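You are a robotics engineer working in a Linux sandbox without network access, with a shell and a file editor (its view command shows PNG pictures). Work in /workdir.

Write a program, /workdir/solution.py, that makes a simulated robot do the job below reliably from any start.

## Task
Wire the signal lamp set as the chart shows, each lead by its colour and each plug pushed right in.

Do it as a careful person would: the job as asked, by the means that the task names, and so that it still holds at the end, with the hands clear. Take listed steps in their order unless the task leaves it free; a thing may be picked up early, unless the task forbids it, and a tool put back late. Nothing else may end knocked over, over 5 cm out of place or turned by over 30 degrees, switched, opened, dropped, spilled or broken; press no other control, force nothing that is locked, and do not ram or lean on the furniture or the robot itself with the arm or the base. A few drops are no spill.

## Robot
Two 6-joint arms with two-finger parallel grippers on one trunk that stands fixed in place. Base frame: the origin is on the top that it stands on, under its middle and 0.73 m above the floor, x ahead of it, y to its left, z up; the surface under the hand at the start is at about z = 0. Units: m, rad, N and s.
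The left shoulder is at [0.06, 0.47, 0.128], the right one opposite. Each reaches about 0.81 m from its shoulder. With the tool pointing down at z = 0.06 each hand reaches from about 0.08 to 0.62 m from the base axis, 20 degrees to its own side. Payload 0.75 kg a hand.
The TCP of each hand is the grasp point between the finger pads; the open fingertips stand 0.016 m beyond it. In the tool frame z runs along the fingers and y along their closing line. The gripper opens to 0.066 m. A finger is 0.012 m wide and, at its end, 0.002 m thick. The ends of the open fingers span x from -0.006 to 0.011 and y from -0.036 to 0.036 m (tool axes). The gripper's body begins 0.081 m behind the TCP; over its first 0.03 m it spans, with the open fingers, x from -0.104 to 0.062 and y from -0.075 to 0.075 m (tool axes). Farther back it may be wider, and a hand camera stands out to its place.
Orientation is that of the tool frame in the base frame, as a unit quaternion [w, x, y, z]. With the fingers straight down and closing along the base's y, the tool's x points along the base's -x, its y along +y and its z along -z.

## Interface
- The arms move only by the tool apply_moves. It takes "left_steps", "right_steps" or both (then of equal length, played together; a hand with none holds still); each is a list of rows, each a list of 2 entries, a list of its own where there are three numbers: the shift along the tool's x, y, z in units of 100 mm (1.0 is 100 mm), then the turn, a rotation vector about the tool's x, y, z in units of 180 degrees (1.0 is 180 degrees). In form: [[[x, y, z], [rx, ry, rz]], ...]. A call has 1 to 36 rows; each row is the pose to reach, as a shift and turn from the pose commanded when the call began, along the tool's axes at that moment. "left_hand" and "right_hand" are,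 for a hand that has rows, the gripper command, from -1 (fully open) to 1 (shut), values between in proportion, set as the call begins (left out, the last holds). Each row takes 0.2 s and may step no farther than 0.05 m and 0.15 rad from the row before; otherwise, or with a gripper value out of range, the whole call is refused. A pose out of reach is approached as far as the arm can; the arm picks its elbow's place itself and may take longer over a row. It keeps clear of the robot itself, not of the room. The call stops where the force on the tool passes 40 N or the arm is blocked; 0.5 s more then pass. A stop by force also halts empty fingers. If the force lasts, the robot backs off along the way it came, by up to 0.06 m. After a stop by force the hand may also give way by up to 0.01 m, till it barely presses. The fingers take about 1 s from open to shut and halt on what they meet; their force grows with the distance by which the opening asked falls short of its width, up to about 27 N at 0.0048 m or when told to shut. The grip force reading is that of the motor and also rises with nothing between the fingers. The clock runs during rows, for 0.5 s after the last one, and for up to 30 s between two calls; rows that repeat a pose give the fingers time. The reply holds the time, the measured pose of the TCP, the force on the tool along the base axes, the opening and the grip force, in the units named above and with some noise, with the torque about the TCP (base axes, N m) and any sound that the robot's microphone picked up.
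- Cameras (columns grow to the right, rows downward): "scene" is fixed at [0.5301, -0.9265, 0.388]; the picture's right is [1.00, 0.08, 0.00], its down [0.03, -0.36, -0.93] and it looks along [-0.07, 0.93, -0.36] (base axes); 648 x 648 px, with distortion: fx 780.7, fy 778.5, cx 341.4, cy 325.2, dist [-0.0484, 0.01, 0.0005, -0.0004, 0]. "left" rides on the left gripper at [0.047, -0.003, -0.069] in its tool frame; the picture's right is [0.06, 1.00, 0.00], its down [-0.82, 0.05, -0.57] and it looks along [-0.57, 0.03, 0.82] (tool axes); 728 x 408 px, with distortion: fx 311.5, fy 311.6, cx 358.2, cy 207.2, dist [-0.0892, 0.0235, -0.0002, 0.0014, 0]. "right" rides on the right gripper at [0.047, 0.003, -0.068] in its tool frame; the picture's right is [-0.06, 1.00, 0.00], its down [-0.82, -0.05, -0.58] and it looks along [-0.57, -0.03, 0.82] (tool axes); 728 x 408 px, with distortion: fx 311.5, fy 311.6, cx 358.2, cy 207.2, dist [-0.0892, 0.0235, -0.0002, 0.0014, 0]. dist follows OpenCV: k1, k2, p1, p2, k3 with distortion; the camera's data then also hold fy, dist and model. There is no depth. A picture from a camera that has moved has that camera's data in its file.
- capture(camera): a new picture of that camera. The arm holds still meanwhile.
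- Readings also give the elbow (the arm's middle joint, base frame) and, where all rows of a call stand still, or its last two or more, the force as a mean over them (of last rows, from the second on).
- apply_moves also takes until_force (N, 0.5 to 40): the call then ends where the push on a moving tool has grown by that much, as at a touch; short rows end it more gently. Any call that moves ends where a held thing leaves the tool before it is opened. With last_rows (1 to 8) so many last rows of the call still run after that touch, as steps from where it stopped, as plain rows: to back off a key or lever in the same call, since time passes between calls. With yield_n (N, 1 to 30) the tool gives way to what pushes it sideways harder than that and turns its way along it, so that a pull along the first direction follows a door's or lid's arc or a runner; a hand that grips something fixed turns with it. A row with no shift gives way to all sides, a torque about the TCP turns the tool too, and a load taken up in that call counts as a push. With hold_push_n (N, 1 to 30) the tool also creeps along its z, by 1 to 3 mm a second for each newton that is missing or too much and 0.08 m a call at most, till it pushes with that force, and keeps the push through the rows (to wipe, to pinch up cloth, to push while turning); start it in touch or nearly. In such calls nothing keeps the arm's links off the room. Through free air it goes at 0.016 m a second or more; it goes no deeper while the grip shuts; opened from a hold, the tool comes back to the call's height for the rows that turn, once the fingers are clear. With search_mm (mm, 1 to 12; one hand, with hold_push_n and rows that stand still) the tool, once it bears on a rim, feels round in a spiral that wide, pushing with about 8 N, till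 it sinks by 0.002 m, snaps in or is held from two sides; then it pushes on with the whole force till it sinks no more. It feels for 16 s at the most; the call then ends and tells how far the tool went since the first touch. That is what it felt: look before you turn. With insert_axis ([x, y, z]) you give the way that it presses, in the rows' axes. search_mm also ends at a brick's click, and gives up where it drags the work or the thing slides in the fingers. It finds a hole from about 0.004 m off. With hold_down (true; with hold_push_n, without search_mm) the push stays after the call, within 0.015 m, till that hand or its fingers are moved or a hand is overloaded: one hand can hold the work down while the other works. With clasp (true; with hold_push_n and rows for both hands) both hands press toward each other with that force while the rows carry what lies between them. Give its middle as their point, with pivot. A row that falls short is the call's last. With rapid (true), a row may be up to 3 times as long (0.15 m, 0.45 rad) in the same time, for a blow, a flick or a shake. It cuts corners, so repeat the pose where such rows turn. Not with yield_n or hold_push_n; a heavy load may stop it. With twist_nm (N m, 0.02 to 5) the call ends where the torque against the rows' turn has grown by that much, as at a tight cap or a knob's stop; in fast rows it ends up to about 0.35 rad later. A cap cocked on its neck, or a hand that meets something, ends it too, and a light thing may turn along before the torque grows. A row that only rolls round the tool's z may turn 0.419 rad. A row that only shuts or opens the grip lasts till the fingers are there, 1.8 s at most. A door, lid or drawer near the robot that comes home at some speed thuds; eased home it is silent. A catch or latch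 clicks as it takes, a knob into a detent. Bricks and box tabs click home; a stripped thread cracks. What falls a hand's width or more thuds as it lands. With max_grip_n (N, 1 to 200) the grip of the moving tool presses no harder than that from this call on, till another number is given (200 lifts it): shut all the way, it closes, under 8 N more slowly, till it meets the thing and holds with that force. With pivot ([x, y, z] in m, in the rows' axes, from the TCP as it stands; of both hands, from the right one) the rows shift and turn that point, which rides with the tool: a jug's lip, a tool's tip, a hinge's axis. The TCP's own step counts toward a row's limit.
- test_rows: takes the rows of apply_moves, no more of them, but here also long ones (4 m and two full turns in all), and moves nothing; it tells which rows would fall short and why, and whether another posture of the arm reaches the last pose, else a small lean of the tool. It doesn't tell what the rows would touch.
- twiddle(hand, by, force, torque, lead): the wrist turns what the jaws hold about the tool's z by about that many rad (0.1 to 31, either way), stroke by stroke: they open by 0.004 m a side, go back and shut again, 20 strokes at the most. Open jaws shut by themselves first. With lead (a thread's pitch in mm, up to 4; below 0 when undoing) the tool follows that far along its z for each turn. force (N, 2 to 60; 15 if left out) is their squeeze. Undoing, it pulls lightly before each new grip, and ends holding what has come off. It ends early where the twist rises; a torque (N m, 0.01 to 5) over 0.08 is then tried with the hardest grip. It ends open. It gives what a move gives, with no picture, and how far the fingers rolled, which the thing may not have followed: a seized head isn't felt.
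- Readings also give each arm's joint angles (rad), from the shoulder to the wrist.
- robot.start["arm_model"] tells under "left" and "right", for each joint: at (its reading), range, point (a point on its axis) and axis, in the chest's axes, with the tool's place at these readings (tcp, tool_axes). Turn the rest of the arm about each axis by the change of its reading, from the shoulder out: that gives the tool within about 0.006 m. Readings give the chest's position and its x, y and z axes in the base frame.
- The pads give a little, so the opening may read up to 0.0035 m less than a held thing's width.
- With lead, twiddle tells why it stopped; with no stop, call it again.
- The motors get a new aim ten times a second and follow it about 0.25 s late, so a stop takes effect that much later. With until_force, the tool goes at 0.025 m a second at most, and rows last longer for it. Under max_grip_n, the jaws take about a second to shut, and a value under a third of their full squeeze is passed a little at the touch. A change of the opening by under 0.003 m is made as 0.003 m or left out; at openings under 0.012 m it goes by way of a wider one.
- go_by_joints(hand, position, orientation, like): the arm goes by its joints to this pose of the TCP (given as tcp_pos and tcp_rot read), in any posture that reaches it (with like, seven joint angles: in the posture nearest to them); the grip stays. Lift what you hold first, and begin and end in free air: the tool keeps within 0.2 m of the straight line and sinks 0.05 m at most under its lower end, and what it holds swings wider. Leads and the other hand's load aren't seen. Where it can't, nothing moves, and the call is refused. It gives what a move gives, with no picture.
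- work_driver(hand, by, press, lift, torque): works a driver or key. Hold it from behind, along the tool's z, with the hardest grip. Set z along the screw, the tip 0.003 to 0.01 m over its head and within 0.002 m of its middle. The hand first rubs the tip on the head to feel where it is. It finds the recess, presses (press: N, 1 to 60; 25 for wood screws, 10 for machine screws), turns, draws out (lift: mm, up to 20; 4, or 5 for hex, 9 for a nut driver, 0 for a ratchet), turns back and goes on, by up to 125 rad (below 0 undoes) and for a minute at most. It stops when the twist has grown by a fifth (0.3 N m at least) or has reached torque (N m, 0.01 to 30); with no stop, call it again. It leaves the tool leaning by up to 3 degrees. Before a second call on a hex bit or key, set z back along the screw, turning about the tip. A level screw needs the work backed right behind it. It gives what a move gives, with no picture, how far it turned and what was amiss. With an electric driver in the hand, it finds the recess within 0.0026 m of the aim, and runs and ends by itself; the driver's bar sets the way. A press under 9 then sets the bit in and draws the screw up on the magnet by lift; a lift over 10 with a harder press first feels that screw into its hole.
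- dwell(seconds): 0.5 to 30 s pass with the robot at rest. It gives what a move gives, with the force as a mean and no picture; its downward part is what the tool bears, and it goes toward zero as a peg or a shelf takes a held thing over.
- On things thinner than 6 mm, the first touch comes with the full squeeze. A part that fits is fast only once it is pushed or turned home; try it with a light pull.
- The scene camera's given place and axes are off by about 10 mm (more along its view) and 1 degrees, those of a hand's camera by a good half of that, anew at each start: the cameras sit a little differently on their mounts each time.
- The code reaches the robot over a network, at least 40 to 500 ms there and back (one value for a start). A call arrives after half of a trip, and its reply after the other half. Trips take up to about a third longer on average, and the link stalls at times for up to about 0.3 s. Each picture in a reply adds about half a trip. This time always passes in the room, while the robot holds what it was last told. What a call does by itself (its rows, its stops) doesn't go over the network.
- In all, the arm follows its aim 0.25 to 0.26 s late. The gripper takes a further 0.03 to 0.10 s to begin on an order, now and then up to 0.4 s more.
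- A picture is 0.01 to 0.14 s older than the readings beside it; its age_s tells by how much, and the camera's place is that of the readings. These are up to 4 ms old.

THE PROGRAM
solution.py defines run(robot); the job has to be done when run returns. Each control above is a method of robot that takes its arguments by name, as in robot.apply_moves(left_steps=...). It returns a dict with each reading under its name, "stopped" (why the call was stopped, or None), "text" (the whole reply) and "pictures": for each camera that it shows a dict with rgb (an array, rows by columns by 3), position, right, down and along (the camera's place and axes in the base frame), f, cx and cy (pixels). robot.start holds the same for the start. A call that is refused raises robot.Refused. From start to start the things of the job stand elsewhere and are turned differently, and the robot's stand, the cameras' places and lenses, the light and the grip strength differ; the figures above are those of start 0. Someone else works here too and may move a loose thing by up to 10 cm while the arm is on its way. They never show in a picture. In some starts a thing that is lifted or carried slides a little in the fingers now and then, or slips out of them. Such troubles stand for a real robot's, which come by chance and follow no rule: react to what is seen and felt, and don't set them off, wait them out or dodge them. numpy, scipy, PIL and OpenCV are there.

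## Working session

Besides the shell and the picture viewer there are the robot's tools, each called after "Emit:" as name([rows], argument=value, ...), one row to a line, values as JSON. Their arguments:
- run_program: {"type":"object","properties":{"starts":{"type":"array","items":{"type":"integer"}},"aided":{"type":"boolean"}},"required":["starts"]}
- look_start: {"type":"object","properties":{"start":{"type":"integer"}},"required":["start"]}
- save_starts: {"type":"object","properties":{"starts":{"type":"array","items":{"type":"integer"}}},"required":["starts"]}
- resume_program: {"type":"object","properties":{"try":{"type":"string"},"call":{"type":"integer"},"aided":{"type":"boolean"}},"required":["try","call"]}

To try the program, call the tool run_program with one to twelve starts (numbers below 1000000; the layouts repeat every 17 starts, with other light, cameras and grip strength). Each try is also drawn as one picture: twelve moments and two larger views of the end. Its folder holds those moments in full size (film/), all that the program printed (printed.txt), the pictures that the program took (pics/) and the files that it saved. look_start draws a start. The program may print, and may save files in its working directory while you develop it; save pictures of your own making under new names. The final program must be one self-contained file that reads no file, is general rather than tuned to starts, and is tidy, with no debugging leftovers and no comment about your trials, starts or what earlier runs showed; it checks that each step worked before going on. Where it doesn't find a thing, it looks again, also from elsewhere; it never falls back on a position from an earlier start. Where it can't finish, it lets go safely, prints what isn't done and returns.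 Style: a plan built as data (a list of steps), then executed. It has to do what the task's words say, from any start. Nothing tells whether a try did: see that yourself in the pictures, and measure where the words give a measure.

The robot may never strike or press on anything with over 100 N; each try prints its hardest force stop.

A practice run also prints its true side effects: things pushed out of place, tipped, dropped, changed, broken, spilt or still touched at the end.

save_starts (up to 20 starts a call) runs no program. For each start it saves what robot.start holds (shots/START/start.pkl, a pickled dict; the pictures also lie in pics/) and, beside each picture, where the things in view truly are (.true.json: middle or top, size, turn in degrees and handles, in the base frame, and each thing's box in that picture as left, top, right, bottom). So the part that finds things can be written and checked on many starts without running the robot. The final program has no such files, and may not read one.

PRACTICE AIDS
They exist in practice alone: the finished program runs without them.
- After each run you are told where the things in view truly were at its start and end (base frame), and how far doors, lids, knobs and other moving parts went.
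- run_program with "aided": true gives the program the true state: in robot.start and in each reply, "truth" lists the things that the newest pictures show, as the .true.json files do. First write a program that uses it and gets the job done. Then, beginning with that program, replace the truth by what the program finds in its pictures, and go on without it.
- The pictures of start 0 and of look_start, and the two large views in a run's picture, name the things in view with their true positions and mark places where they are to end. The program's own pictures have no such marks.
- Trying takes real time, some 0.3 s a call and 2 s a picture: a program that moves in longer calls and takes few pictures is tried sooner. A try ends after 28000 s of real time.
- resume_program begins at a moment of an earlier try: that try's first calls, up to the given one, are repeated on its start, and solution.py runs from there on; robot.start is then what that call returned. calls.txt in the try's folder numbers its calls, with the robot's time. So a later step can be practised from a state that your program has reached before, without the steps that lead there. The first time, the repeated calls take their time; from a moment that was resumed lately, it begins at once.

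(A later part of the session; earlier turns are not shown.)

```bash
cd /workdir && cat src/a_base.py src/b_see.py
```

```text
"""Wires the signal lamp set as its chart shows.

The hands' cameras find the set, which also serves to put the arms' readings right, and the chart gives
each socket's colour. From that a plan is built. Each plug is picked up, made upright in the fingers
(by a swing about its pin, or by passing it to the other hand), guided into its socket by sight and
pushed till it snaps. At the end all plugs are looked at again and the hands are taken away.
"""
from collections import namedtuple
from copy import copy

import cv2
import numpy as np
from scipy import ndimage
from scipy.spatial.transform import Rotation

UP = np.array([0.0, 0.0, 1.0])
LEVEL = np.array([1.0, 1.0, 0.0])
PAD = np.array([0.0, 0.0, 0.0125])          # where the fingertips hold a thing (tool axes)


class Trouble(Exception):
    """A step did not work out."""


def cheapest(options):
    """Of (cost, choice) pairs, the choice with the least finite cost, else None."""
    cost, choice = min(options, key=lambda option: option[0], default=(np.inf, None))
    return choice if np.isfinite(cost) else None


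def thriftiest(options, more):
    """The least (cost, choice) once more(choice) is added, which is worked out only where it matters."""
    best = (np.inf, None)
    for cost, choice in sorted(options, key=lambda option: option[0]):
        if cost < best[0]:
            best = min(best, (cost + more(choice), choice), key=lambda option: option[0])
    return best


# ---------------------------------------------------------------- geometry

def unit(v):
    v = np.asarray(v, float)
    return v / np.maximum(np.linalg.norm(v, axis=-1, keepdims=True), 1e-12)


def turn(rotvec):
    return cv2.Rodrigues(np.array(rotvec, float))[0]


def turn_of(matrix):
    return Rotation.from_matrix(matrix[:3, :3]).as_rotvec()


def pose(place=(0, 0, 0), axes=None):
    frame = np.eye(4)
    frame[:3, 3] = place
    if axes is not None:
        frame[:3, :3] = axes
    return frame


def inverse(frame):
    return pose(-frame[:3, :3].T @ frame[:3, 3], frame[:3, :3].T)


def carry(frame, points):
    return np.asarray(points, float) @ frame[:3, :3].T + frame[:3, 3]


def nudge(change, about=(0, 0, 0)):
    """The motion that turns by change[3:] about a point and shifts by change[:3]."""
    axes = turn(change[3:])
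    return pose(np.add(about, change[:3]) - axes @ about, axes)


def aim(heading, tilt):
    """Tool axes: fingers tilted from straight down toward a heading, camera below (degrees)."""
    return turn(np.radians(heading) * UP) @ turn([0, np.radians(180 - tilt), 0])


def put(point, place, axes):
    """The tool pose with these axes that has a point of the tool at a place."""
    return pose(np.asarray(place) - axes @ point, axes)


def heading_of(v):
    return np.degrees(np.arctan2(v[1], v[0]))


# -------------------------------------------------------------- kinematics

class Linkage:
    """An arm's joints: swing, upper arm's rise, elbow, forearm roll, wrist bend, tool roll."""

    LOW = np.radians([-170, 5, 16, -170, 16, -170])
    HIGH = np.radians([170, 170, 160, 170, 120, 170])

    def __init__(self, model, chest):
        points = np.array(model["point"])
        self.shoulder = points[1] + chest
        self.upper = np.linalg.norm(points[3] - points[1])
        self.fore = np.linalg.norm(points[5] - points[3])
        self.hand = np.linalg.norm(np.array(model["tcp"]) - points[5])

    def links(self, q):
        """Elbow, wrist and tool pose at these joint angles."""
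        axes = turn([0, 0, q[0]]) @ turn([0, -q[1], 0])
        elbow = self.shoulder + self.upper * axes[:, 0]
        axes = axes @ turn([0, q[2], 0])
        wrist = elbow + self.fore * axes[:, 0]
        axes = axes @ turn([q[3], 0, 0]) @ turn([0, q[4], 0]) @ turn([q[5], 0, 0])
        tool = pose(wrist + self.hand * axes[:, 0], axes @ turn([0, np.pi / 2, 0]))
        return elbow, wrist, tool

    def tool(self, q):
        return self.links(q)[2]

    def joints(self, tool):
        """Joint angles for a tool pose; the elbow comes out straight where it is too far."""
        reach = tool[:3, 3] - self.hand * tool[:3, 2] - self.shoulder
        span = np.linalg.norm(reach)
        cosine = (span ** 2 - self.upper ** 2 - self.fore ** 2) / (2 * self.upper * self.fore)
        elbow = np.arccos(np.clip(cosine, -1, 1))
        rise = np.arcsin(reach[2] / span) + np.arctan2(
            self.fore * np.sin(elbow), self.upper + self.fore * np.cos(elbow))
        swing = np.arctan2(reach[1], reach[0])
        forearm = turn([0, 0, swing]) @ turn([0, elbow - rise, 0])
        w = forearm.T @ tool[:3, :3] @ turn([0, -np.pi / 2, 0])
        return np.array([swing, rise, elbow, np.arctan2(w[1, 0], -w[2, 0]),
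                         np.arccos(np.clip(w[0, 0], -1, 1)), np.arctan2(w[0, 1], w[0, 2])])

    def slack(self, tool):
        """Degrees left to the nearest joint limit; negative where the pose is out of reach."""
        q = self.joints(tool)
        return np.degrees(min(np.min(q - self.LOW), np.min(self.HIGH - q)))

    def levers(self, q, point=PAD):
        """How a point of the tool moves with each joint, a row for each."""
        place = carry(self.tool(q), point)
        return np.array([carry(self.tool(q + step), point) - place for step in np.eye(6) * 1e-5]) / 1e-5

    def drawn_in(self, tool):
        """The pose, shifted level toward the shoulder as far as it lies beyond an easy reach."""
        reach = tool[:3, 3] - self.hand * tool[:3, 2] - self.shoulder
        level = np.sqrt((0.985 * (self.upper + self.fore)) ** 2 - reach[2] ** 2)
        return pose(reach * LEVEL * min(level / np.hypot(*reach[:2]) - 1, 0)) @ tool

    def between(self, first, last, share):
        """A pose on the way by the joints, no lower than the straight way would be."""
        q = (1 - share) * self.joints(first) + share * self.joints(last)
        tool = self.tool(q)
        sag = (1 - share) * first[2, 3] + share * last[2, 3] - tool[2, 3]
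        q[1] += max(sag, 0) / np.hypot(*(tool[:3, 3] - self.shoulder)[:2])
        return self.tool(q)


# ---------------------------------------------------------------- pictures

def camera_pose(picture):
    axes = np.column_stack([picture["right"], picture["down"], picture["along"]])
    return pose(picture["position"], Rotation.from_matrix(axes).as_matrix())


class View:
    """A picture with its lens, and the camera's pose in the frame that is worked in."""

    def __init__(self, picture, frame=None):
        self.rgb = np.asarray(picture["rgb"], np.float32)
        self.focal = np.array([picture["f"], picture.get("fy", picture["f"])])
        self.centre = np.array([picture["cx"], picture["cy"]])
        self.dist = np.array(picture.get("dist", np.zeros(5)), float)
        self.frame = camera_pose(picture) if frame is None else frame
        self.clear = np.ones(self.rgb.shape[:2], np.float32)

    def project(self, points, frame=None):
        p = carry(inverse(self.frame if frame is None else frame), points)
        depth = np.maximum(p[..., 2], 1e-4)
        x, y = p[..., 0] / depth, p[..., 1] / depth
        r2 = np.minimum(x * x + y * y, 3.0)
        k1, k2, p1, p2, k3 = self.dist
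        radial = 1 + r2 * (k1 + r2 * (k2 + r2 * k3))
        xc, yc = np.clip(x, -2, 2), np.clip(y, -2, 2)
        bent = np.stack([x * radial + 2 * p1 * xc * yc + p2 * (r2 + 2 * xc * xc),
                         y * radial + 2 * p2 * xc * yc + p1 * (r2 + 2 * yc * yc)], -1)
        return bent * self.focal + self.centre

    def at_height(self, pixels, height):
        """Where the rays through some pixels reach a height."""
        flat = (np.asarray(pixels, float).reshape(-1, 1, 2) - self.centre) / self.focal
        xy = cv2.undistortPoints(flat, np.eye(3), self.dist).reshape(-1, 2)
        rays, eye = np.column_stack([xy, np.ones(len(xy))]) @ self.frame[:3, :3].T, self.frame[:3, 3]
        return eye + rays * (height - eye[2]) / rays[:, 2:]

    def covered(self, corners, margin=0):
        """The pixels that a body with these corners covers, with so many more round them."""
        mask = np.zeros_like(self.clear)
        if carry(inverse(self.frame), corners)[:, 2].min() > 0.02:
            cv2.fillConvexPoly(mask, cv2.convexHull(np.round(self.project(corners)).astype(np.int32)), 1)
        return cv2.dilate(mask, disc(margin))

    def hide(self, corners):
        self.clear = self.clear * (1 - self.covered(corners))


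def sample(image, pixels):
    """Values of an image at pixels (any shape, x and y last); zero outside it."""
    flat = np.clip(pixels, -9, 9999).reshape(-1, 2).astype(np.float32)
    padded = np.zeros((-(-len(flat) // 1024) * 1024, 2), np.float32)
    padded[:len(flat)] = flat
    values = cv2.remap(image, padded.reshape(-1, 1024, 2), None, cv2.INTER_LINEAR)
    return values.reshape(len(padded), -1)[:len(flat)].reshape(pixels.shape[:-1] + image.shape[2:])


def blur(image, sigma):
    return cv2.GaussianBlur(image, (0, 0), sigma)


def disc(radius):
    return cv2.getStructuringElement(cv2.MORPH_ELLIPSE, (2 * radius + 1, 2 * radius + 1))


def ramp(value, low, high):
    return np.clip((value - low) / (high - low), 0, 1).astype(np.float32)


def fit_outline(field, clear, outline, start, spread, reaches, contrast, now=None):
    """Moves a model till its outline lies on the edges where a field falls off.

    outline(parameters) gives pixels on the outline and their outward normals. Returns the
    parameters and, for each point, whether it is in view and whether it lies on an edge.
    """
    start, spread = np.array(start, float), np.array(spread, float)
    now = start if now is None else now
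    for reach in reaches:
        points, normals = outline(now)
        offsets = np.arange(-reach - 1.5, reach + 1.6, 0.5)
        probes = points[:, None] + offsets[:, None] * normals[:, None]
        values = field(probes)
        free = sample(clear, probes) > 0.99
        fall = (values[:, :-4] - values[:, 4:]) * (free[:, :-4] & free[:, 4:])
        offsets = offsets[2:-2]
        peaks = (fall[:, 1:-1] >= fall[:, :-2]) & (fall[:, 1:-1] >= fall[:, 2:])
        appeal = np.minimum(fall[:, 1:-1], 3 * contrast) * np.exp(-0.7 * (offsets[1:-1] / reach) ** 2)
        best = np.argmax(appeal * peaks, axis=1) + 1
        rows = np.arange(len(points))
        before, peak, after = fall[rows, best - 1], fall[rows, best], fall[rows, best + 1]
        fine = np.clip((after - before) / np.maximum(2 * peak - before - after, 1e-6), -1, 1) / 4
        edges = points + (offsets[best] + fine)[:, None] * normals
        trust = ramp(peak, 0.4 * contrast, contrast) * peaks[rows, best - 1]
        slopes = np.column_stack([
            np.sum((outline(now + step)[0] - points) * normals, 1) / 0.01
            for step in np.diag(spread * 0.01)])
        gaps = np.sum((edges - points) * normals, 1)
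        change = np.zeros(len(now))
        for _ in range(4):
            weight = trust / (1 + ((gaps - slopes @ change) / (0.3 * reach)) ** 2)
            change = np.linalg.solve(slopes.T @ (slopes * weight[:, None]) + np.eye(len(now)),
                                     slopes.T @ (weight * gaps) + (start - now) / spread)
        now = now + change * spread
    on_edge = (trust > 0.5) & (np.abs(gaps - slopes @ change) < 1.2)
    return now, free.all(axis=1), on_edge


def sideways(first, second):
    """Unit normals on the left of the picture's steps from first to second."""
    step = unit(second - first)
    return np.stack([step[..., 1], -step[..., 0]], -1)


# ------------------------------------------------------- seeing the fingers

# One finger's outline (tool axes, y from its pad): back, tip's outer and inner corners, pad.
FINGER = np.array([[0.0127, 0.0114, -0.006], [0.0084, 0.0016, 0.016], [0.0084, 0.0, 0.016],
                   [-0.0016, 0.0, 0.016], [-0.0165, 0.0041, -0.025]])


def grid(*ranges):
    return np.stack(np.meshgrid(*ranges, indexing="ij"), -1).reshape(-1, len(ranges))


def span(half, step):
    count = int(round(half / step))
    return np.arange(-count, count + 1) * step


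def finger_edges(width):
    """Points on both fingers' outlines, and for each a point a little farther round."""
    corners = FINGER + [0, width / 2, 0]
    points, onward = [], []
    for side in (1, -1):
        for index, count in ((0, 10), (2, 8), (3, 12)):
            first, second = corners[index:index + 2] * [1, side, 1]
            share = np.linspace(0.1, 0.9, count)[:, None]
            points.append(first + share * (second - first))
            onward.append(first + (share - 0.01 * side) * (second - first))
    return np.vstack(points), np.vstack(onward)


def fit_mount(view, given, width):
    """The hand camera's pose in the tool, from its view of the fingers, and the share that fits."""
    points, onward = finger_edges(width)

    def outline(change):
        frame = given @ nudge(change)
        pixels = view.project(points, frame)
        return pixels, sideways(pixels, view.project(onward, frame))

    light = view.rgb.max(axis=2)
    shade = blur(np.log(light + 20), 2)
    shifts = grid(span(0.016, 0.001), span(0.016, 0.001), span(0.028, 0.002))
    pixels = view.project(points - (shifts @ given[:3, :3].T)[:, None], given)
    normals = outline(np.zeros(6))[1]
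    steps = sample(shade, pixels + 5 * normals) - sample(shade, pixels - 5 * normals)
    shift = shifts[np.clip(steps, -0.6, 0.6).mean(axis=1).argmax()]
    dark = -blur(light, 0.8)
    change, seen, fits = fit_outline(lambda probes: sample(dark, probes), view.clear, outline,
                                     [*shift, 0, 0, 0], [0.02] * 6, (8, 5, 3, 2, 2), 15)
    return given @ nudge(change), np.sum(fits & seen) / max(np.sum(seen), 30)


def hide_fingers(view, mount, width):
    """Marks the pixels that the hand's own fingers cover."""
    back = FINGER[1] + 1.6 * (FINGER[0] - FINGER[1])
    pad = FINGER[3] + 1.6 * (FINGER[4] - FINGER[3])
    corners = np.vstack([back, FINGER, pad]) + [0, width / 2, 0]
    covered = np.zeros(view.clear.shape, np.uint8)
    for side in (1, -1):
        pixels = view.project(corners * [1, side, 1], mount)
        far = view.centre[0] + 900 * side
        rim = np.vstack([pixels, [pixels[-1, 0], 900], [far, 900], [far, pixels[0, 1] - 60]])
        cv2.fillPoly(covered, [np.round(rim).astype(np.int32)], 1)
    view.clear = 1 - cv2.dilate(covered, np.ones((3, 3), np.uint8)).astype(np.float32)


# --------------------------------------------- seeing the set and the chart
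# The set's frame: origin on the table under its middle, x toward the sockets, y along their row.
# The chart's frame: origin at the middle of its foot, x out of its front.

BOARD_Z = 0.009
BOARD_MIDDLE, BOARD_HALF = np.array([0.085, 0.0]), np.array([0.185, 0.44])
SET_Z, SET_HALF = 0.037, np.array([0.08, 0.2])
LABELS = np.array([[0.022, 0.098 * k] for k in (-1.5, -0.5, 0.5, 1.5)])
LABEL_HALF = np.array([0.0145, 0.0435])
SOCKETS = np.array([[0.05, y + side * 0.024, SET_Z] for y in LABELS[:, 1] for side in (-1, 1)])
SOCKET_NAMES = ("LAMP IN", "LAMP OUT", "BATTERY -", "BATTERY +", "BUZZER IN", "BUZZER OUT", "KEY IN", "KEY OUT")
RING, RING_COLOURS = 0.0085, ["red" if "+" in name else "black" for name in SOCKET_NAMES]

SHEET = pose(axes=turn([0, np.radians(62), 0]))       # the chart's print; x runs down it
SHEET_HALF = np.array([0.15, 0.21])
PANELS = np.array([[-0.2265, 0.1 * k] for k in (-1.5, -0.5, 0.5, 1.5)])
PANEL_HALF = np.array([0.0375, 0.046])
DOTS = np.array([[-0.2025, 0.05 * (k - 3.5), 0.0] for k in range(8)])


def outside(points, middles, half):
    """How far points lie outside the nearest of some rectangles; negative within."""
    return np.max(np.abs(points[..., None, :2] - middles) - half, axis=-1).min(axis=-1)


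def rectangle_edges(middles, half, counts, tint):
    for middle in middles:
        corners = middle + half * [[1, 1], [1, -1], [-1, -1], [-1, 1], [1, 1]]
        for first, second, count in zip(corners, corners[1:], counts * 2):
            for share in np.linspace(0.08, 0.92, count):
                yield first + share * (second - first), first + (share + 0.01) * (second - first), tint


def ring_edges(middles, radius, tint):
    for middle in middles:
        for a in np.linspace(0, 2 * np.pi, 16, endpoint=False):
            yield *(middle + radius * np.array([np.cos(b), np.sin(b)]) for b in (a, a - 0.02)), tint


class Face:
    """A flat print: points that are tan or not, and edges at which a tint falls off."""

    def __init__(self, plane, points, depth_in_tan, edges):
        def lift(flat):
            return carry(plane, np.pad(flat, ((0, 0), (0, 1))))

        clear = np.abs(depth_in_tan) > 0.001
        self.points, self.tan = lift(points[clear]), depth_in_tan[clear] > 0
        edge, onward, self.tints = map(np.array, zip(*edges))
        self.edge, self.onward = lift(edge), lift(onward)


def set_face():
    points = grid(np.arange(-0.002, 0.095, 0.0058), span(0.215, 0.0082))
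    ring = np.linalg.norm(points[:, None] - SOCKETS[:, :2], axis=2).min(axis=1) - RING
    wood = np.min([outside(points, LABELS, LABEL_HALF), ring, -outside(points, [[0, 0]], SET_HALF)], axis=0)
    return Face(pose([0, 0, SET_Z]), points, wood,
                [*rectangle_edges(LABELS, LABEL_HALF, (14, 6), (0, 0, 1)),
                 *ring_edges(SOCKETS[:, :2], RING, (0.5, -1.7, 0.5))])


def chart_face():
    points = grid(np.arange(-0.29, -0.12, 0.012), span(0.205, 0.0102))
    return Face(SHEET, points, -outside(points, PANELS, PANEL_HALF),
                rectangle_edges(PANELS, PANEL_HALF, (10, 8), (0, 0, -1)))


SET_FACE, CHART_FACE = set_face(), chart_face()


def match_face(view, face, frames):
    """For each candidate pose of a face, how well the picture bears out where it is tan."""
    soft = blur(view.rgb, 1.0)
    tan = np.clip((soft[..., 1] - soft[..., 2]) / (soft[..., 1] + soft[..., 2] + 30), -0.05, 0.2)
    image = np.dstack([tan, view.clear])
    scores = []
    for part in np.array_split(frames, -(-len(frames) // 200)):
        placed = face.points @ part[:, :3, :3].transpose(0, 2, 1) + part[:, None, :3, 3]
        value, weight = np.moveaxis(sample(image, view.project(placed)), -1, 0)
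        total = weight.sum(axis=1, keepdims=True) + 1e-6
        a = value - (value * weight).sum(axis=1, keepdims=True) / total
        b = face.tan - (face.tan * weight).sum(axis=1, keepdims=True) / total
        spread = np.sqrt((weight * a * a).sum(axis=1) * (weight * b * b).sum(axis=1))
        scores.append((weight * a * b).sum(axis=1) / (spread + 2.0))
    return np.concatenate(scores)


def slid(frame, *ranges):
    """A frame shifted on the table and turned about its own upright, in all combinations."""
    return np.array([nudge([x, y, 0, 0, 0, a], frame[:3, 3]) @ frame for x, y, a in grid(*ranges)])


Sighting = namedtuple("Sighting", "frame pivot hits misses")


def fit_face(view, face, frame, reach):
    """Fits a face to the picture's edges, from a guess that is good to about the reach (m)."""
    edge = carry(frame, face.edge)
    shown = sample(view.clear, view.project(edge)) > 0.5
    if shown.sum() < 25:
        return None
    distance = np.linalg.norm(edge - view.frame[:3, 3], axis=1)
    pivot = np.average(edge, axis=0, weights=shown / distance ** 2)
    away = np.linalg.norm(pivot - view.frame[:3, 3])

    def outline(change):
        placed = nudge(change, pivot) @ frame
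        pixels = view.project(carry(placed, face.edge))
        return pixels, sideways(pixels, view.project(carry(placed, face.onward)))

    soft = blur(view.rgb, 0.7)
    widest = np.clip(reach * view.focal[0] / away, 4, 10)
    change, seen, fits = fit_outline(
        lambda probes: np.einsum("npc,nc->np", sample(soft, probes), face.tints), view.clear, outline,
        np.zeros(6), [reach] * 3 + [4 * reach] * 3, (*np.geomspace(widest, 1.5, 6), 1.5), 18)
    near = seen & (distance < 1.6 * away)
    return Sighting(nudge(change, pivot) @ frame, pivot, np.sum(near & fits), np.sum(near & ~fits))


def find_face(view, face, frames, tries=4):
    """The best fit of a face that begins at one of these poses, or None where none is good."""
    scores = match_face(view, face, frames)
    found = []
    while len(found) < tries and scores.max() > 0.15:
        frame = frames[scores.argmax()]
        scores[np.linalg.norm(frames[:, :3, 3] - frame[:3, 3], axis=1) < 0.02] = 0
        finer = slid(frame, span(0.006, 0.003), span(0.006, 0.003), span(0.02, 0.02))
        found.append(fit_face(view, face, finer[match_face(view, face, finer).argmax()], 0.01))
    return best_sighting(found)


def best_sighting(sightings):
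    good = [s for s in sightings if s and s.hits >= max(25, 1.2 * s.misses)]
    return max(good, key=lambda s: s.hits - 0.7 * s.misses, default=None)


def read_dots(view, chart):
    """The colour of each socket's dot on the chart; None where it is hidden or unclear."""
    angles = np.linspace(0, 2 * np.pi, 8, endpoint=False)
    middle = 0.003 * np.column_stack([np.cos(angles), np.sin(angles), 0 * angles])
    beside = np.array([[0, 0.015, 0], [0, -0.015, 0], [0.023, 0.013, 0], [0.023, -0.013, 0]])
    colours = []
    for dot in DOTS:
        pixels = view.project(carry(chart @ SHEET, dot + np.vstack([middle, beside])))
        rgb = sample(view.rgb, pixels) + 1
        ink, panel, paper = np.median(rgb[:8], axis=0), rgb[8:10], rgb[10:]
        r, g, b = ink / paper.mean(axis=0)
        fits = {"red": r - g > 0.25, "yellow": min(r, g) - b > 0.42, "blue": b - r > 0.25,
                "black": max(r, g, b) < 0.5 and np.ptp([r, g, b]) < 0.15}
        plain = (sample(view.clear, pixels).min() > 0.9 and paper.min() > 60
                 and np.all(np.abs(panel[:, 0] / paper[:, 0] - 0.92) < 0.2))
        names = [name for name, fit in fits.items() if fit and plain]
        colours.append(names[0] if len(names) == 1 else None)
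    return colours
```

```bash
cd /workdir && sed -n 1,420p src/f_job.py
```

```text
# ------------------------------------------------------------------ the job

FRONT, REAR = 0.0225, 0.04      # how far from its tip a plug is held to pass it on, and to plug it in
SLEEVE = 0.055                  # and to push it home, bearing on the end of its body
STANDING = 0.0115               # how deep its pin is in before that
LANE = [0.05, 0.22], [0.16, 0.21]       # along the row of sockets, how far ahead the plugs are carried
UPRIGHT = 30                    # the fingers' angle to a plug that is ready to go in
STEEPEST = 78                   # the most from which it can be swung there; else it is laid down and taken anew
INWARD, OUTWARD = -60, 30       # headings of the left hand, which works best inward; the right one's are mirrored
ASIDE, NARROW = 0.032, 0.023    # openings round a plug
CORD = 0.36

# Where the pin is aimed try by try, in mm along the camera's line, in which its place is least sure.
AIMS = 0, 0, -2, 2, -3.5, 3.5, 0, -2, 2
# Pushes in N, each with a sway in mm that frees a pin which binds.
LIGHT_PUSHES = (7, 0), (9, 0), (11, 0), (13, 0)
FIRM_PUSHES = ((13, 0), (17, 0), (20, 0), (23, 0), (24, -1), (25, 1), (27, 0), (27, -1.5), (27, 1.5), (30, 0),
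               (30, -1), (30, 1), (32, 0))


def across(heading):
    """The closing line of a hand that leans toward a heading with its camera below."""
    return aim(heading, 0)[:, 1]


def second_hold(first):
    """How another hand can take a plug that is held in this way, clear of the first one's fingers, or None."""
    options = []
    outward = unit(np.cross([0, 1, 0], FINGER[4] - FINGER[3]))
    for back, shallow in grid(np.arange(0, 0.0041, 0.001), [0, 0.001, 0.002]):
        held = gripped(REAR + back, UPRIGHT, 0.0005 - shallow)
        gap = np.min((carry(holding(first, [0, -1, 0], held), FINGER[2:4]) - FINGER[3]) @ outward)
        if gap > 0.0045:
            options.append((back + 2 * shallow + 3 * max(0.0075 - gap, 0), held))
    return cheapest(options)


class Job:
    def __init__(self, robot):
        self.robot = robot
        self.hands = [Hand(robot, "left"), Hand(robot, "right")]
        self.bench = Bench(self.hands)
        self.wiring = None                                  # each socket's colour
        self.lying = {colour: [] for colour in COLOURS}     # loose plugs, as last seen
        self.home = set()                                   # sockets whose plug has snapped in
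        self.mistaken = []                                  # places where a plug seemed to lie, but didn't
        self.scene_frame = None                             # the scene camera's true pose
        self.carried = None                                 # the colour of the plug picked up last
        self.troubled = False                               # whether the last step broke off

    def other(self, hand):
        return self.hands[1 - self.hands.index(hand)]

    def holder(self):
        return next((hand for hand in self.hands if hand.held), None)

    def park(self, hand):
        rest = pose([0.42, 0.42 * hand.sign, 0.22], aim(0, 10))
        if np.linalg.norm(hand.tool[:3, 3] - rest[:3, 3]) > 0.04:
            hand.travel(rest)

    # --- looking round

    def viewpoint(self, hand, point, distance):
        """A pose from which the hand's camera sees a point beside its fingertips, or None."""
        options = []
        toward = heading_of(point - hand.linkage.shoulder)
        sight = hand.mount[:3, 3] + distance * unit([-0.25, 0, 1])
        for heading, tilt in grid([0, toward], np.arange(-10, 41, 5)):
            tool = put(sight, point, aim(heading, tilt))
            options.append((abs(tilt) + 0.1 * abs(heading) + self.bench.strain(hand, tool, OPEN), tool))
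        return cheapest(options)

    def overlook(self, hand):
        """Looks for the set from above, as far as a held plug's cord allows. Tells whether it was found."""
        self.park(self.other(hand))
        for x, y, tilt in ((0.39, 0.16, 8), (0.44, 0.14, 18), (0.36, 0.2, -2), (0.42, 0.05, 22), (0.48, 0.2, 0)):
            tool = hand.linkage.drawn_in(pose([x, y * hand.sign, 0.24], aim(-10 * hand.sign, tilt)))
            if not hand.held or self.tether(self.carried, tool[:3, 3]) < 10:
                hand.travel(tool)
                view = hand.look(learn_mount=hand.width > 0.06)
                if self.bench.observe(hand, view, widely=True) and not self.bench.shifted:
                    return True
        return False

    def find_set(self):
        for hand in self.hands:
            self.park(hand)
        for hand in self.hands:
            if not self.overlook(hand):
                raise Trouble(f"the {hand.side} hand's camera does not find the set")
            for y, z, heading, tilt in ((0.2, 0.15, 85, 10), (0.13, 0.13, 50, 28)):
                place = carry(self.bench.set, [0.06, y * hand.sign, z])
                hand.travel(hand.linkage.drawn_in(pose(place, aim(-heading * hand.sign, tilt))))
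                self.bench.observe(hand, hand.look(learn_mount=True))
            self.park(hand)
        self.bench.shifted = False

    def follow_set(self):
        """Finds the set anew if it may have been moved. A plug that hinders this is laid down."""
        if self.bench.shifted and not any(map(self.overlook, [self.holder()] if self.holder() else self.hands)):
            self.put_down()
            raise Trouble("the set is out of sight")

    def scene(self):
        """A view of the scene camera, whose pose is put right by the set.

        Notes if the set has been moved far. While a plug is held, a lesser shift is left to the hand's close looks.
        """
        bench = self.bench
        view = View(self.robot.capture(camera="scene")["pictures"]["scene"], self.scene_frame)
        here = find_face(view, SET_FACE, slid(bench.set, span(0.01, 0.005), span(0.01, 0.005), [0]))
        best = find_face(view, SET_FACE, slid(bench.set, span(0.11, 0.01), span(0.125, 0.0125), span(0.21, 0.07)))
        if best and self.scene_frame is None:
            self.scene_frame = view.frame = bench.set @ inverse(best.frame) @ view.frame
        elif best:
            far = np.abs(carry(best.frame - bench.set, SOCKETS)).max() > 0.03
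            bench.shifted = far and best.hits > (here.hits + 30 if here else 0) or bench.shifted and not self.holder()
        return view

    def chart_views(self):
        yield self.scene()
        yield View(self.robot.start["pictures"]["scene"], self.scene_frame)
        for x, y, z, heading, tilt in ((0.42, 0.22, 0.22, 130, 75), (0.48, 0.28, 0.16, 110, 75),
                                       (0.42, 0.28, 0.28, 110, 60)):
            for hand in self.hands:
                hand.move(pose([x, y * hand.sign, z], aim(-heading * hand.sign, tilt)))
                view = hand.look()
                self.park(hand)
                yield view

    def read_chart(self):
        """Reads each socket's colour off the chart, from as many views as that takes."""
        behind = self.bench.set @ pose([-0.16, 0, 0])
        frames = slid(behind, span(0.12, 0.015), span(0.27, 0.015), span(0.35, 0.07))
        dots = [None] * len(SOCKETS)
        for view in self.chart_views():
            sighting = find_face(view, CHART_FACE, frames, tries=6)
            if sighting:
                dots = [new or old for new, old in zip(read_dots(view, sighting.frame), dots)]
            if all(dots.count(colour) == 2 for colour in COLOURS):
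                self.wiring, self.bench.chart = dots, sighting.frame
                return
        raise Trouble("the chart could not be read")

    def lying_about(self, view, find, colour, radius):
        """What a finder sees of a lead, lying on the board or on the set; the clearest first."""
        for index in self.bench.filled:
            hide_plug(view, self.bench.seated(index))
        for x, y, half_x, half_y, top in BLOCKS[:4]:
            view.hide(carry(self.bench.set, grid([x - half_x, x + half_x], [y - half_y, y + half_y], [SET_Z, top])))
        found = []
        for top in (BOARD_Z, SET_Z):
            for part in find(view, colour, top + radius):
                place = carry(inverse(self.bench.set), part.middle)
                on_set, off_board = outside(place, [[0, 0]], SET_HALF) < 0, outside(place, [BOARD_MIDDLE], BOARD_HALF)
                mistakes = sum(np.linalg.norm(part.middle - other) < 0.02 for other in self.mistaken)
                part.score -= 0.08 * on_set + 0.1 * (off_board > 0) + 0.15 * mistakes
                if on_set == (top == SET_Z) and off_board < 0.12 and -0.05 < place[0] < 0.3:
                    found.append(part)
        return sorted(found, key=lambda part: -part.score)

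    def loose_plugs(self, view, colour):
        loose = 2 - list(self.bench.filled.values()).count(colour)
        return self.lying_about(view, find_plugs, colour, BODY_RADIUS)[:loose] if loose else []

    def board_views(self, likely):
        """Views of the board from above, of some likely places first."""
        rest = [carry(self.bench.set, [x, y * side, BOARD_Z])
                for x, y in ((0.14, 0.3), (0.13, 0.09), (0.0, 0.3), (0.02, 0.1)) for side in (1, -1)]
        for place in likely + rest:
            hand = self.hands[int(place[1] < 0)]
            tool = self.viewpoint(hand, place, 0.27)
            if tool is not None:
                self.park(self.other(hand))
                hand.travel(tool, width=OPEN)
                view = hand.look()
                self.bench.observe(hand, view)
                yield view

    def seek(self, colour):
        """Looks over the board, where the lead was last seen first, till a loose plug shows."""
        view, before = self.scene(), self.lying[colour]
        self.follow_set()
        self.lying = {each: self.loose_plugs(view, each) for each in COLOURS}
        best = []
        for number, view in enumerate(self.board_views([plug.middle for plug in self.lying[colour] + before])):
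            best = max(self.loose_plugs(view, colour), best, key=lambda plugs: plugs[0].score if plugs else 0)
            if best and best[0].score > 0.72 - 0.03 * number:
                break
        self.lying[colour] = [plug for plug in best if plug.score > max(best[0].score - 0.2, 0.45)]

    # --- choosing poses

    def plugging(self, hand, socket, held):
        """The cost and closing line with which a hand best pushes a held plug into a socket."""
        options = []
        for heading in np.arange(20, 96, 7.5):
            line = self.bench.set[:3, :3] @ across(-heading * hand.sign)
            home, over = (holding(self.bench.seated(socket, gap), line, held) for gap in (-PIN, 0.02))
            cost = self.bench.strain(hand, home, 0.02, socket) + self.bench.strain(hand, over, 0.012, socket)
            hidden = socket + hand.sign in self.bench.filled or socket + 2 * hand.sign in self.bench.filled
            options.append((cost + 0.1 * abs(heading - 57) + 0.6 * hidden * max(heading - 50, 0), line))
        return min(options, key=lambda option: option[0])

    def suits(self, hand, socket):
        """Whether a hand gets at a socket with ease, or at least as well as the other."""
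        own, others = (self.plugging(each, socket, gripped(REAR, UPRIGHT))[0] for each in (hand, self.other(hand)))
        return own <= max(others, 8)

    def picking(self, hand, plug, from_tip, wish):
        """The cost and pose with which a hand best takes a lying plug, near a wished angle."""
        options = []
        for angle, lean, skew in grid(np.arange(55, 116, 5), span(24, 8), span(16, 8)):
            axis = turn(np.radians(skew) * UP) @ unit(plug.axis * LEVEL)
            line = turn(np.radians(lean) * axis) @ np.cross(axis, UP)
            taken = Plug(plug.at(from_tip) + (from_tip - BODY_MIDDLE) * axis, axis)
            options.append((0.4 * abs(angle - wish) + 0.025 * lean ** 2 + 0.06 * skew ** 2,
                            holding(taken, line, gripped(from_tip, angle))))
        return thriftiest(options, lambda tool: self.bench.strain(hand, tool, ASIDE))

    def tether(self, colour, point):
        """A cost for taking a plug to a point while the lead's other end is plugged in."""
        spans = [np.linalg.norm(self.bench.seated(index).at(PLUG_END) - point)
                 for index, filled in self.bench.filled.items() if filled == colour]
        return 0.01 * max(1000 * (max(spans, default=0) - 0.68 * CORD), 0) ** 2

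    def stretch(self, hand, colour):
        """A cost for working a lead's loose plug over to a hand's own side of the board."""
        return self.tether(colour, carry(self.bench.set, [0.16, 0.2 * hand.sign, BOARD_Z]))

    # --- the steps for one plug

    def check_grip(self, hand, colour):
        """Looks at the plug in the fingers and at the set."""
        view = hand.look()
        hand.held = hand.find_held(view, colour)
        self.bench.observe(hand, view)

    def straddle(self, hand, tool, ground):
        """Comes down round a lying thing till the fingertips are on the ground."""
        hand.move(pose(0.02 * UP) @ tool, step=0.012)
        hand.settle(PAD, carry(tool, PAD) + 0.012 * UP, 0.002, tries=2)
        lowest = carry(tool, gripper_hull(NARROW)[:4])[:, 2].min()
        hand.move(pose((ground - lowest) * UP) @ tool, step=0.005, width=NARROW, touching=True)
        hand.shove(PAD, carry(tool, PAD), 3)

    def fetch(self, colour, socket):
        """Takes a lead lightly by its cord and draws it out onto the open board."""
        bench, likely = self.bench, [plug.middle for plug in self.lying[colour]]
        end = (likely + [bench.socket(socket)])[0]
        for view in self.board_views(likely):
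            options = []
            for piece in self.lying_about(view, find_cords, colour, CORD_RADIUS)[:20]:
                cost = 400 * abs(np.linalg.norm(piece.middle - end) - 0.06) - 60 * piece.score
                free = all(np.linalg.norm(piece.middle - bench.socket(index)) > 0.045 for index in bench.filled)
                for hand in self.hands:
                    outward = piece.middle - hand.linkage.shoulder
                    if free and np.linalg.norm(outward) < 0.74:
                        options.append((cost + self.stretch(hand, colour),
                                        (hand, Plug(piece.middle, piece.axis * np.sign(piece.axis @ outward)))))
            choice = thriftiest(options, lambda choice: self.picking(*choice, BODY_MIDDLE, 70)[0])[1]
            if choice is not None:
                break
        else:
            raise Trouble(f"no part of the {colour} lead can be taken")
        hand, piece = choice
        self.mistaken.append(piece.middle)
        tool = self.picking(hand, piece, BODY_MIDDLE, 70)[1]
        self.park(self.other(hand))
        hand.travel(hand.raised(tool, piece.middle[2] + 0.05), width=ASIDE)
        self.straddle(hand, tool, piece.middle[2] - CORD_RADIUS)
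        hand.grip(0.008)
        hand.shove(PAD, carry(tool, PAD), 4)
        hand.grip(0, force=2.5)
        taken, end = carry(inverse(bench.set), [piece.middle, end])
        way = ([0.16, 0.28 * hand.sign, 0] - end) * LEVEL
        goal = np.clip(taken + unit(way) * np.clip(np.linalg.norm(way), 0.1, 0.18), [0.12, -0.38, 0], [0.22, 0.38, 1])
        slack = [place for place in carry(bench.set, np.linspace(taken, goal, 8)) if self.tether(colour, place) < 1]
        if slack and 0.001 < hand.width < 0.006:
            bench.shifted = True
            hand.move(hand.raised(hand.tool, taken[2] + 0.025),
                      hand.leaned(put(PAD, slack[-1] + 0.025 * UP, tool[:3, :3])), step=0.012)
        hand.grip(ASIDE)
        hand.move(hand.raised(hand.tool, 0.12))

    def best_pick(self, colour, socket, most):
        """The hand, loose plug, hold and pose that serve a socket best, or None if all cost more than so much."""
        options = []
        for hand in self.hands:
            suits = self.suits(hand, socket)
            from_tip, wish, extra = (REAR, 55, 0) if suits else (FRONT, 80, 25)
            for plug in self.lying[colour]:
                cost, tool = self.picking(hand, plug, from_tip, wish)
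                if cost < most and suits and plug.moved(inverse(tool)).angle > STEEPEST:
                    cost += self.stretch(hand, colour)
                if cost < most:
                    nearness = 300 * np.linalg.norm(plug.middle - self.bench.socket(socket))
                    options.append((cost + extra + nearness, (hand, plug, from_tip, tool)))
        return cheapest(options)

    def choose_plug(self, colour, socket):
        """Seeks a plug for a socket. One that is hidden or lies badly is drawn out first."""
        for most in (50, 70, 100, 200):
            self.seek(colour)
            choice = self.best_pick(colour, socket, most)
            if choice:
                return choice
            self.fetch(colour, socket)
        raise Trouble(f"no hand can take the {colour} plug")

    def come_over(self, colour, socket):
        """Brings a hand over a loose plug. Where a close look shows it lying otherwise, the choice is made anew."""
        choice = self.choose_plug(colour, socket)
        for _ in range(3):
            hand, plug, from_tip, tool = choice
            self.park(self.other(hand))
            hand.travel(hand.linkage.drawn_in(pose(0.02 * UP) @ tool @ pose([0, 0, -0.04])), width=ASIDE)
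            view = hand.look()
            seen = find_again(view, colour, plug)
            if seen and seen.axis @ plug.axis > 0:
                self.lying[colour].remove(plug)
                return hand, seen, from_tip, pose(seen.at(from_tip) - plug.at(from_tip)) @ tool
            self.lying[colour] = [seen] if seen else self.loose_plugs(view, colour)
            choice = self.best_pick(colour, socket, 100)
            if not choice:
                break
        self.mistaken.append(plug.middle)
        raise Trouble(f"the {colour} plug is not where it was seen")

    def pick(self, colour, socket):
        if self.carried != colour:
            self.put_down()
        if self.holder() or socket in self.bench.filled:
            return
        self.carried = colour
        hand, plug, from_tip, tool = self.come_over(colour, socket)
        self.straddle(hand, tool, plug.middle[2] - BODY_RADIUS)
        hand.grip(0)
        if not hand.has_body:
            hand.grip(ASIDE)
            raise Trouble(f"the fingers missed the {colour} plug")
        hand.held = gripped(from_tip, plug.moved(inverse(hand.tool)).angle)
        hand.move(hand.raised(hand.tool, plug.middle[2] + 0.07))
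        self.check_grip(hand, colour)

    def free_spot(self, hand, colour, poses, wish):
        """The poses that a hand needs, at the best place on the board and near a wished heading."""
        options = []
        here, loose = carry(hand.tool, PAD), sum(self.lying.values(), [])
        for x, y in grid(np.arange(0.11, 0.24, 0.03), np.arange(0.08, 0.41, 0.04) * hand.sign):
            spot = carry(self.bench.set, [x, y, BOARD_Z])
            crowd = 0.055 - min([0.055] + [np.linalg.norm(plug.middle - spot) for plug in loose])
            cost = 30 * np.linalg.norm(spot - here) + 1000 * crowd + self.tether(colour, spot + 0.1 * UP)
            for heading in span(105, 15):
                off = abs(heading - wish)
                options.append((cost + 0.05 * off + 0.01 * max(off - 60, 0) ** 2, (spot, heading)))
        choice = thriftiest(options, lambda each: sum(self.bench.strain(hand, tool, 0.02) for tool in poses(*each)))[1]
        if choice is None:
            raise Trouble("there is no free place on the board")
        return poses(*choice)

    def swing(self, hand, colour):
        """Stands the plug on its pin and swings the hand round it, holding it lightly, till it is upright."""
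        def poses(spot, heading):
            axis = aim(heading, np.clip(64 - hand.held.angle, -6, 4))[:, 2]
            return [holding(Plug(spot - BODY_MIDDLE * axis, axis), across(heading), held)
                    for held in (hand.held, gripped(hand.held.from_tip(PAD), UPRIGHT))]

        tool = self.free_spot(hand, colour, poses, INWARD * hand.sign)[0]
        hand.travel(pose(0.025 * UP) @ tool, height=0.12)
        hand.move(pose(0.002 * UP) @ tool, step=0.008)
        hand.bear_down(4, [hand.command] * 8, width=0, max_grip_n=10)
        way, third = np.sign(hand.held.angle - UPRIGHT), abs(hand.held.angle - UPRIGHT) / 3 + 2
        for last in (False, False, True):
            if last:
                hand.held = hand.find_held(hand.look(), colour)
                third = np.clip(way * (hand.held.angle - UPRIGHT), 0, third + 2)
            first = hand.command
            hand.bear_down(5, [nudge([0, 0, 0, *first[:3, 1] * angle], carry(first, PAD)) @ first
                               for angle in np.linspace(0, np.radians(way * third), 7)[1:]])
            hand.held = gripped(hand.held.from_tip(PAD) - 0.0007, hand.held.angle - way * third, hand.held.depth)
        hand.grip(0)
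        hand.move(hand.raised(hand.tool, 0.09))
        self.check_grip(hand, colour)

    def turn_out(self, hand):
        """Turns an upright plug till the hand points outward, which swings the loop of its cord to the front."""
        upright = Plug(carry(hand.tool, PAD) * LEVEL + 0.11 * UP, -UP)
        tool = hand.leaned(holding(upright, across(OUTWARD * hand.sign), hand.held))
        if np.isfinite(self.bench.strain(hand, tool, NARROW)):
            hand.move(tool)

    def lay_down(self, hand, colour, turned=True):
        """Lays the held plug on the board, turned to suit this hand or pointing about as it does."""
        def poses(spot, heading):
            lying = Plug(spot + (BODY_RADIUS + 0.004) * UP, aim(heading, 90)[:, 2])
            return [holding(lying, -across(heading), gripped(BODY_MIDDLE, np.clip(hand.held.angle, 55, 110)))]

        wish = INWARD * hand.sign if turned else heading_of(np.cross(UP, hand.tool[:3, 1]))
        tool = self.free_spot(hand, colour, poses, wish)[0]
        lowest = min(carry(tool, hand.held.at(place))[2] for place in (0, PLUG_END))
        tool[2, 3] += max(BOARD_Z + 0.006 - lowest, 0)
        hand.travel(pose(0.025 * UP) @ tool)
        hand.move(tool, step=0.006, touching=True)
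        self.lying[colour].append(hand.held.moved(hand.tool))
        hand.let_go(ASIDE)
        hand.move(hand.raised(hand.tool, 0.1))

    def bring(self, hand, colour, tool):
        """Carries a plug along the front of the board, which keeps its cord ahead of the sockets."""
        first, last = (carry(inverse(self.bench.set) @ each, PAD)[1] for each in (hand.tool, tool))
        stops = [hand.raised(hand.tool, 0.1)]
        for share in np.linspace(0, 1, int(abs(first - last) / 0.08) + 1, endpoint=False):
            y = first + share * (last - first)
            place = carry(self.bench.set, [np.interp(abs(y), *LANE), y, 0.12])
            between = hand.linkage.between(hand.tool, tool, share)
            q = hand.linkage.joints(hand.leaned(put(PAD, place, between[:3, :3])))
```

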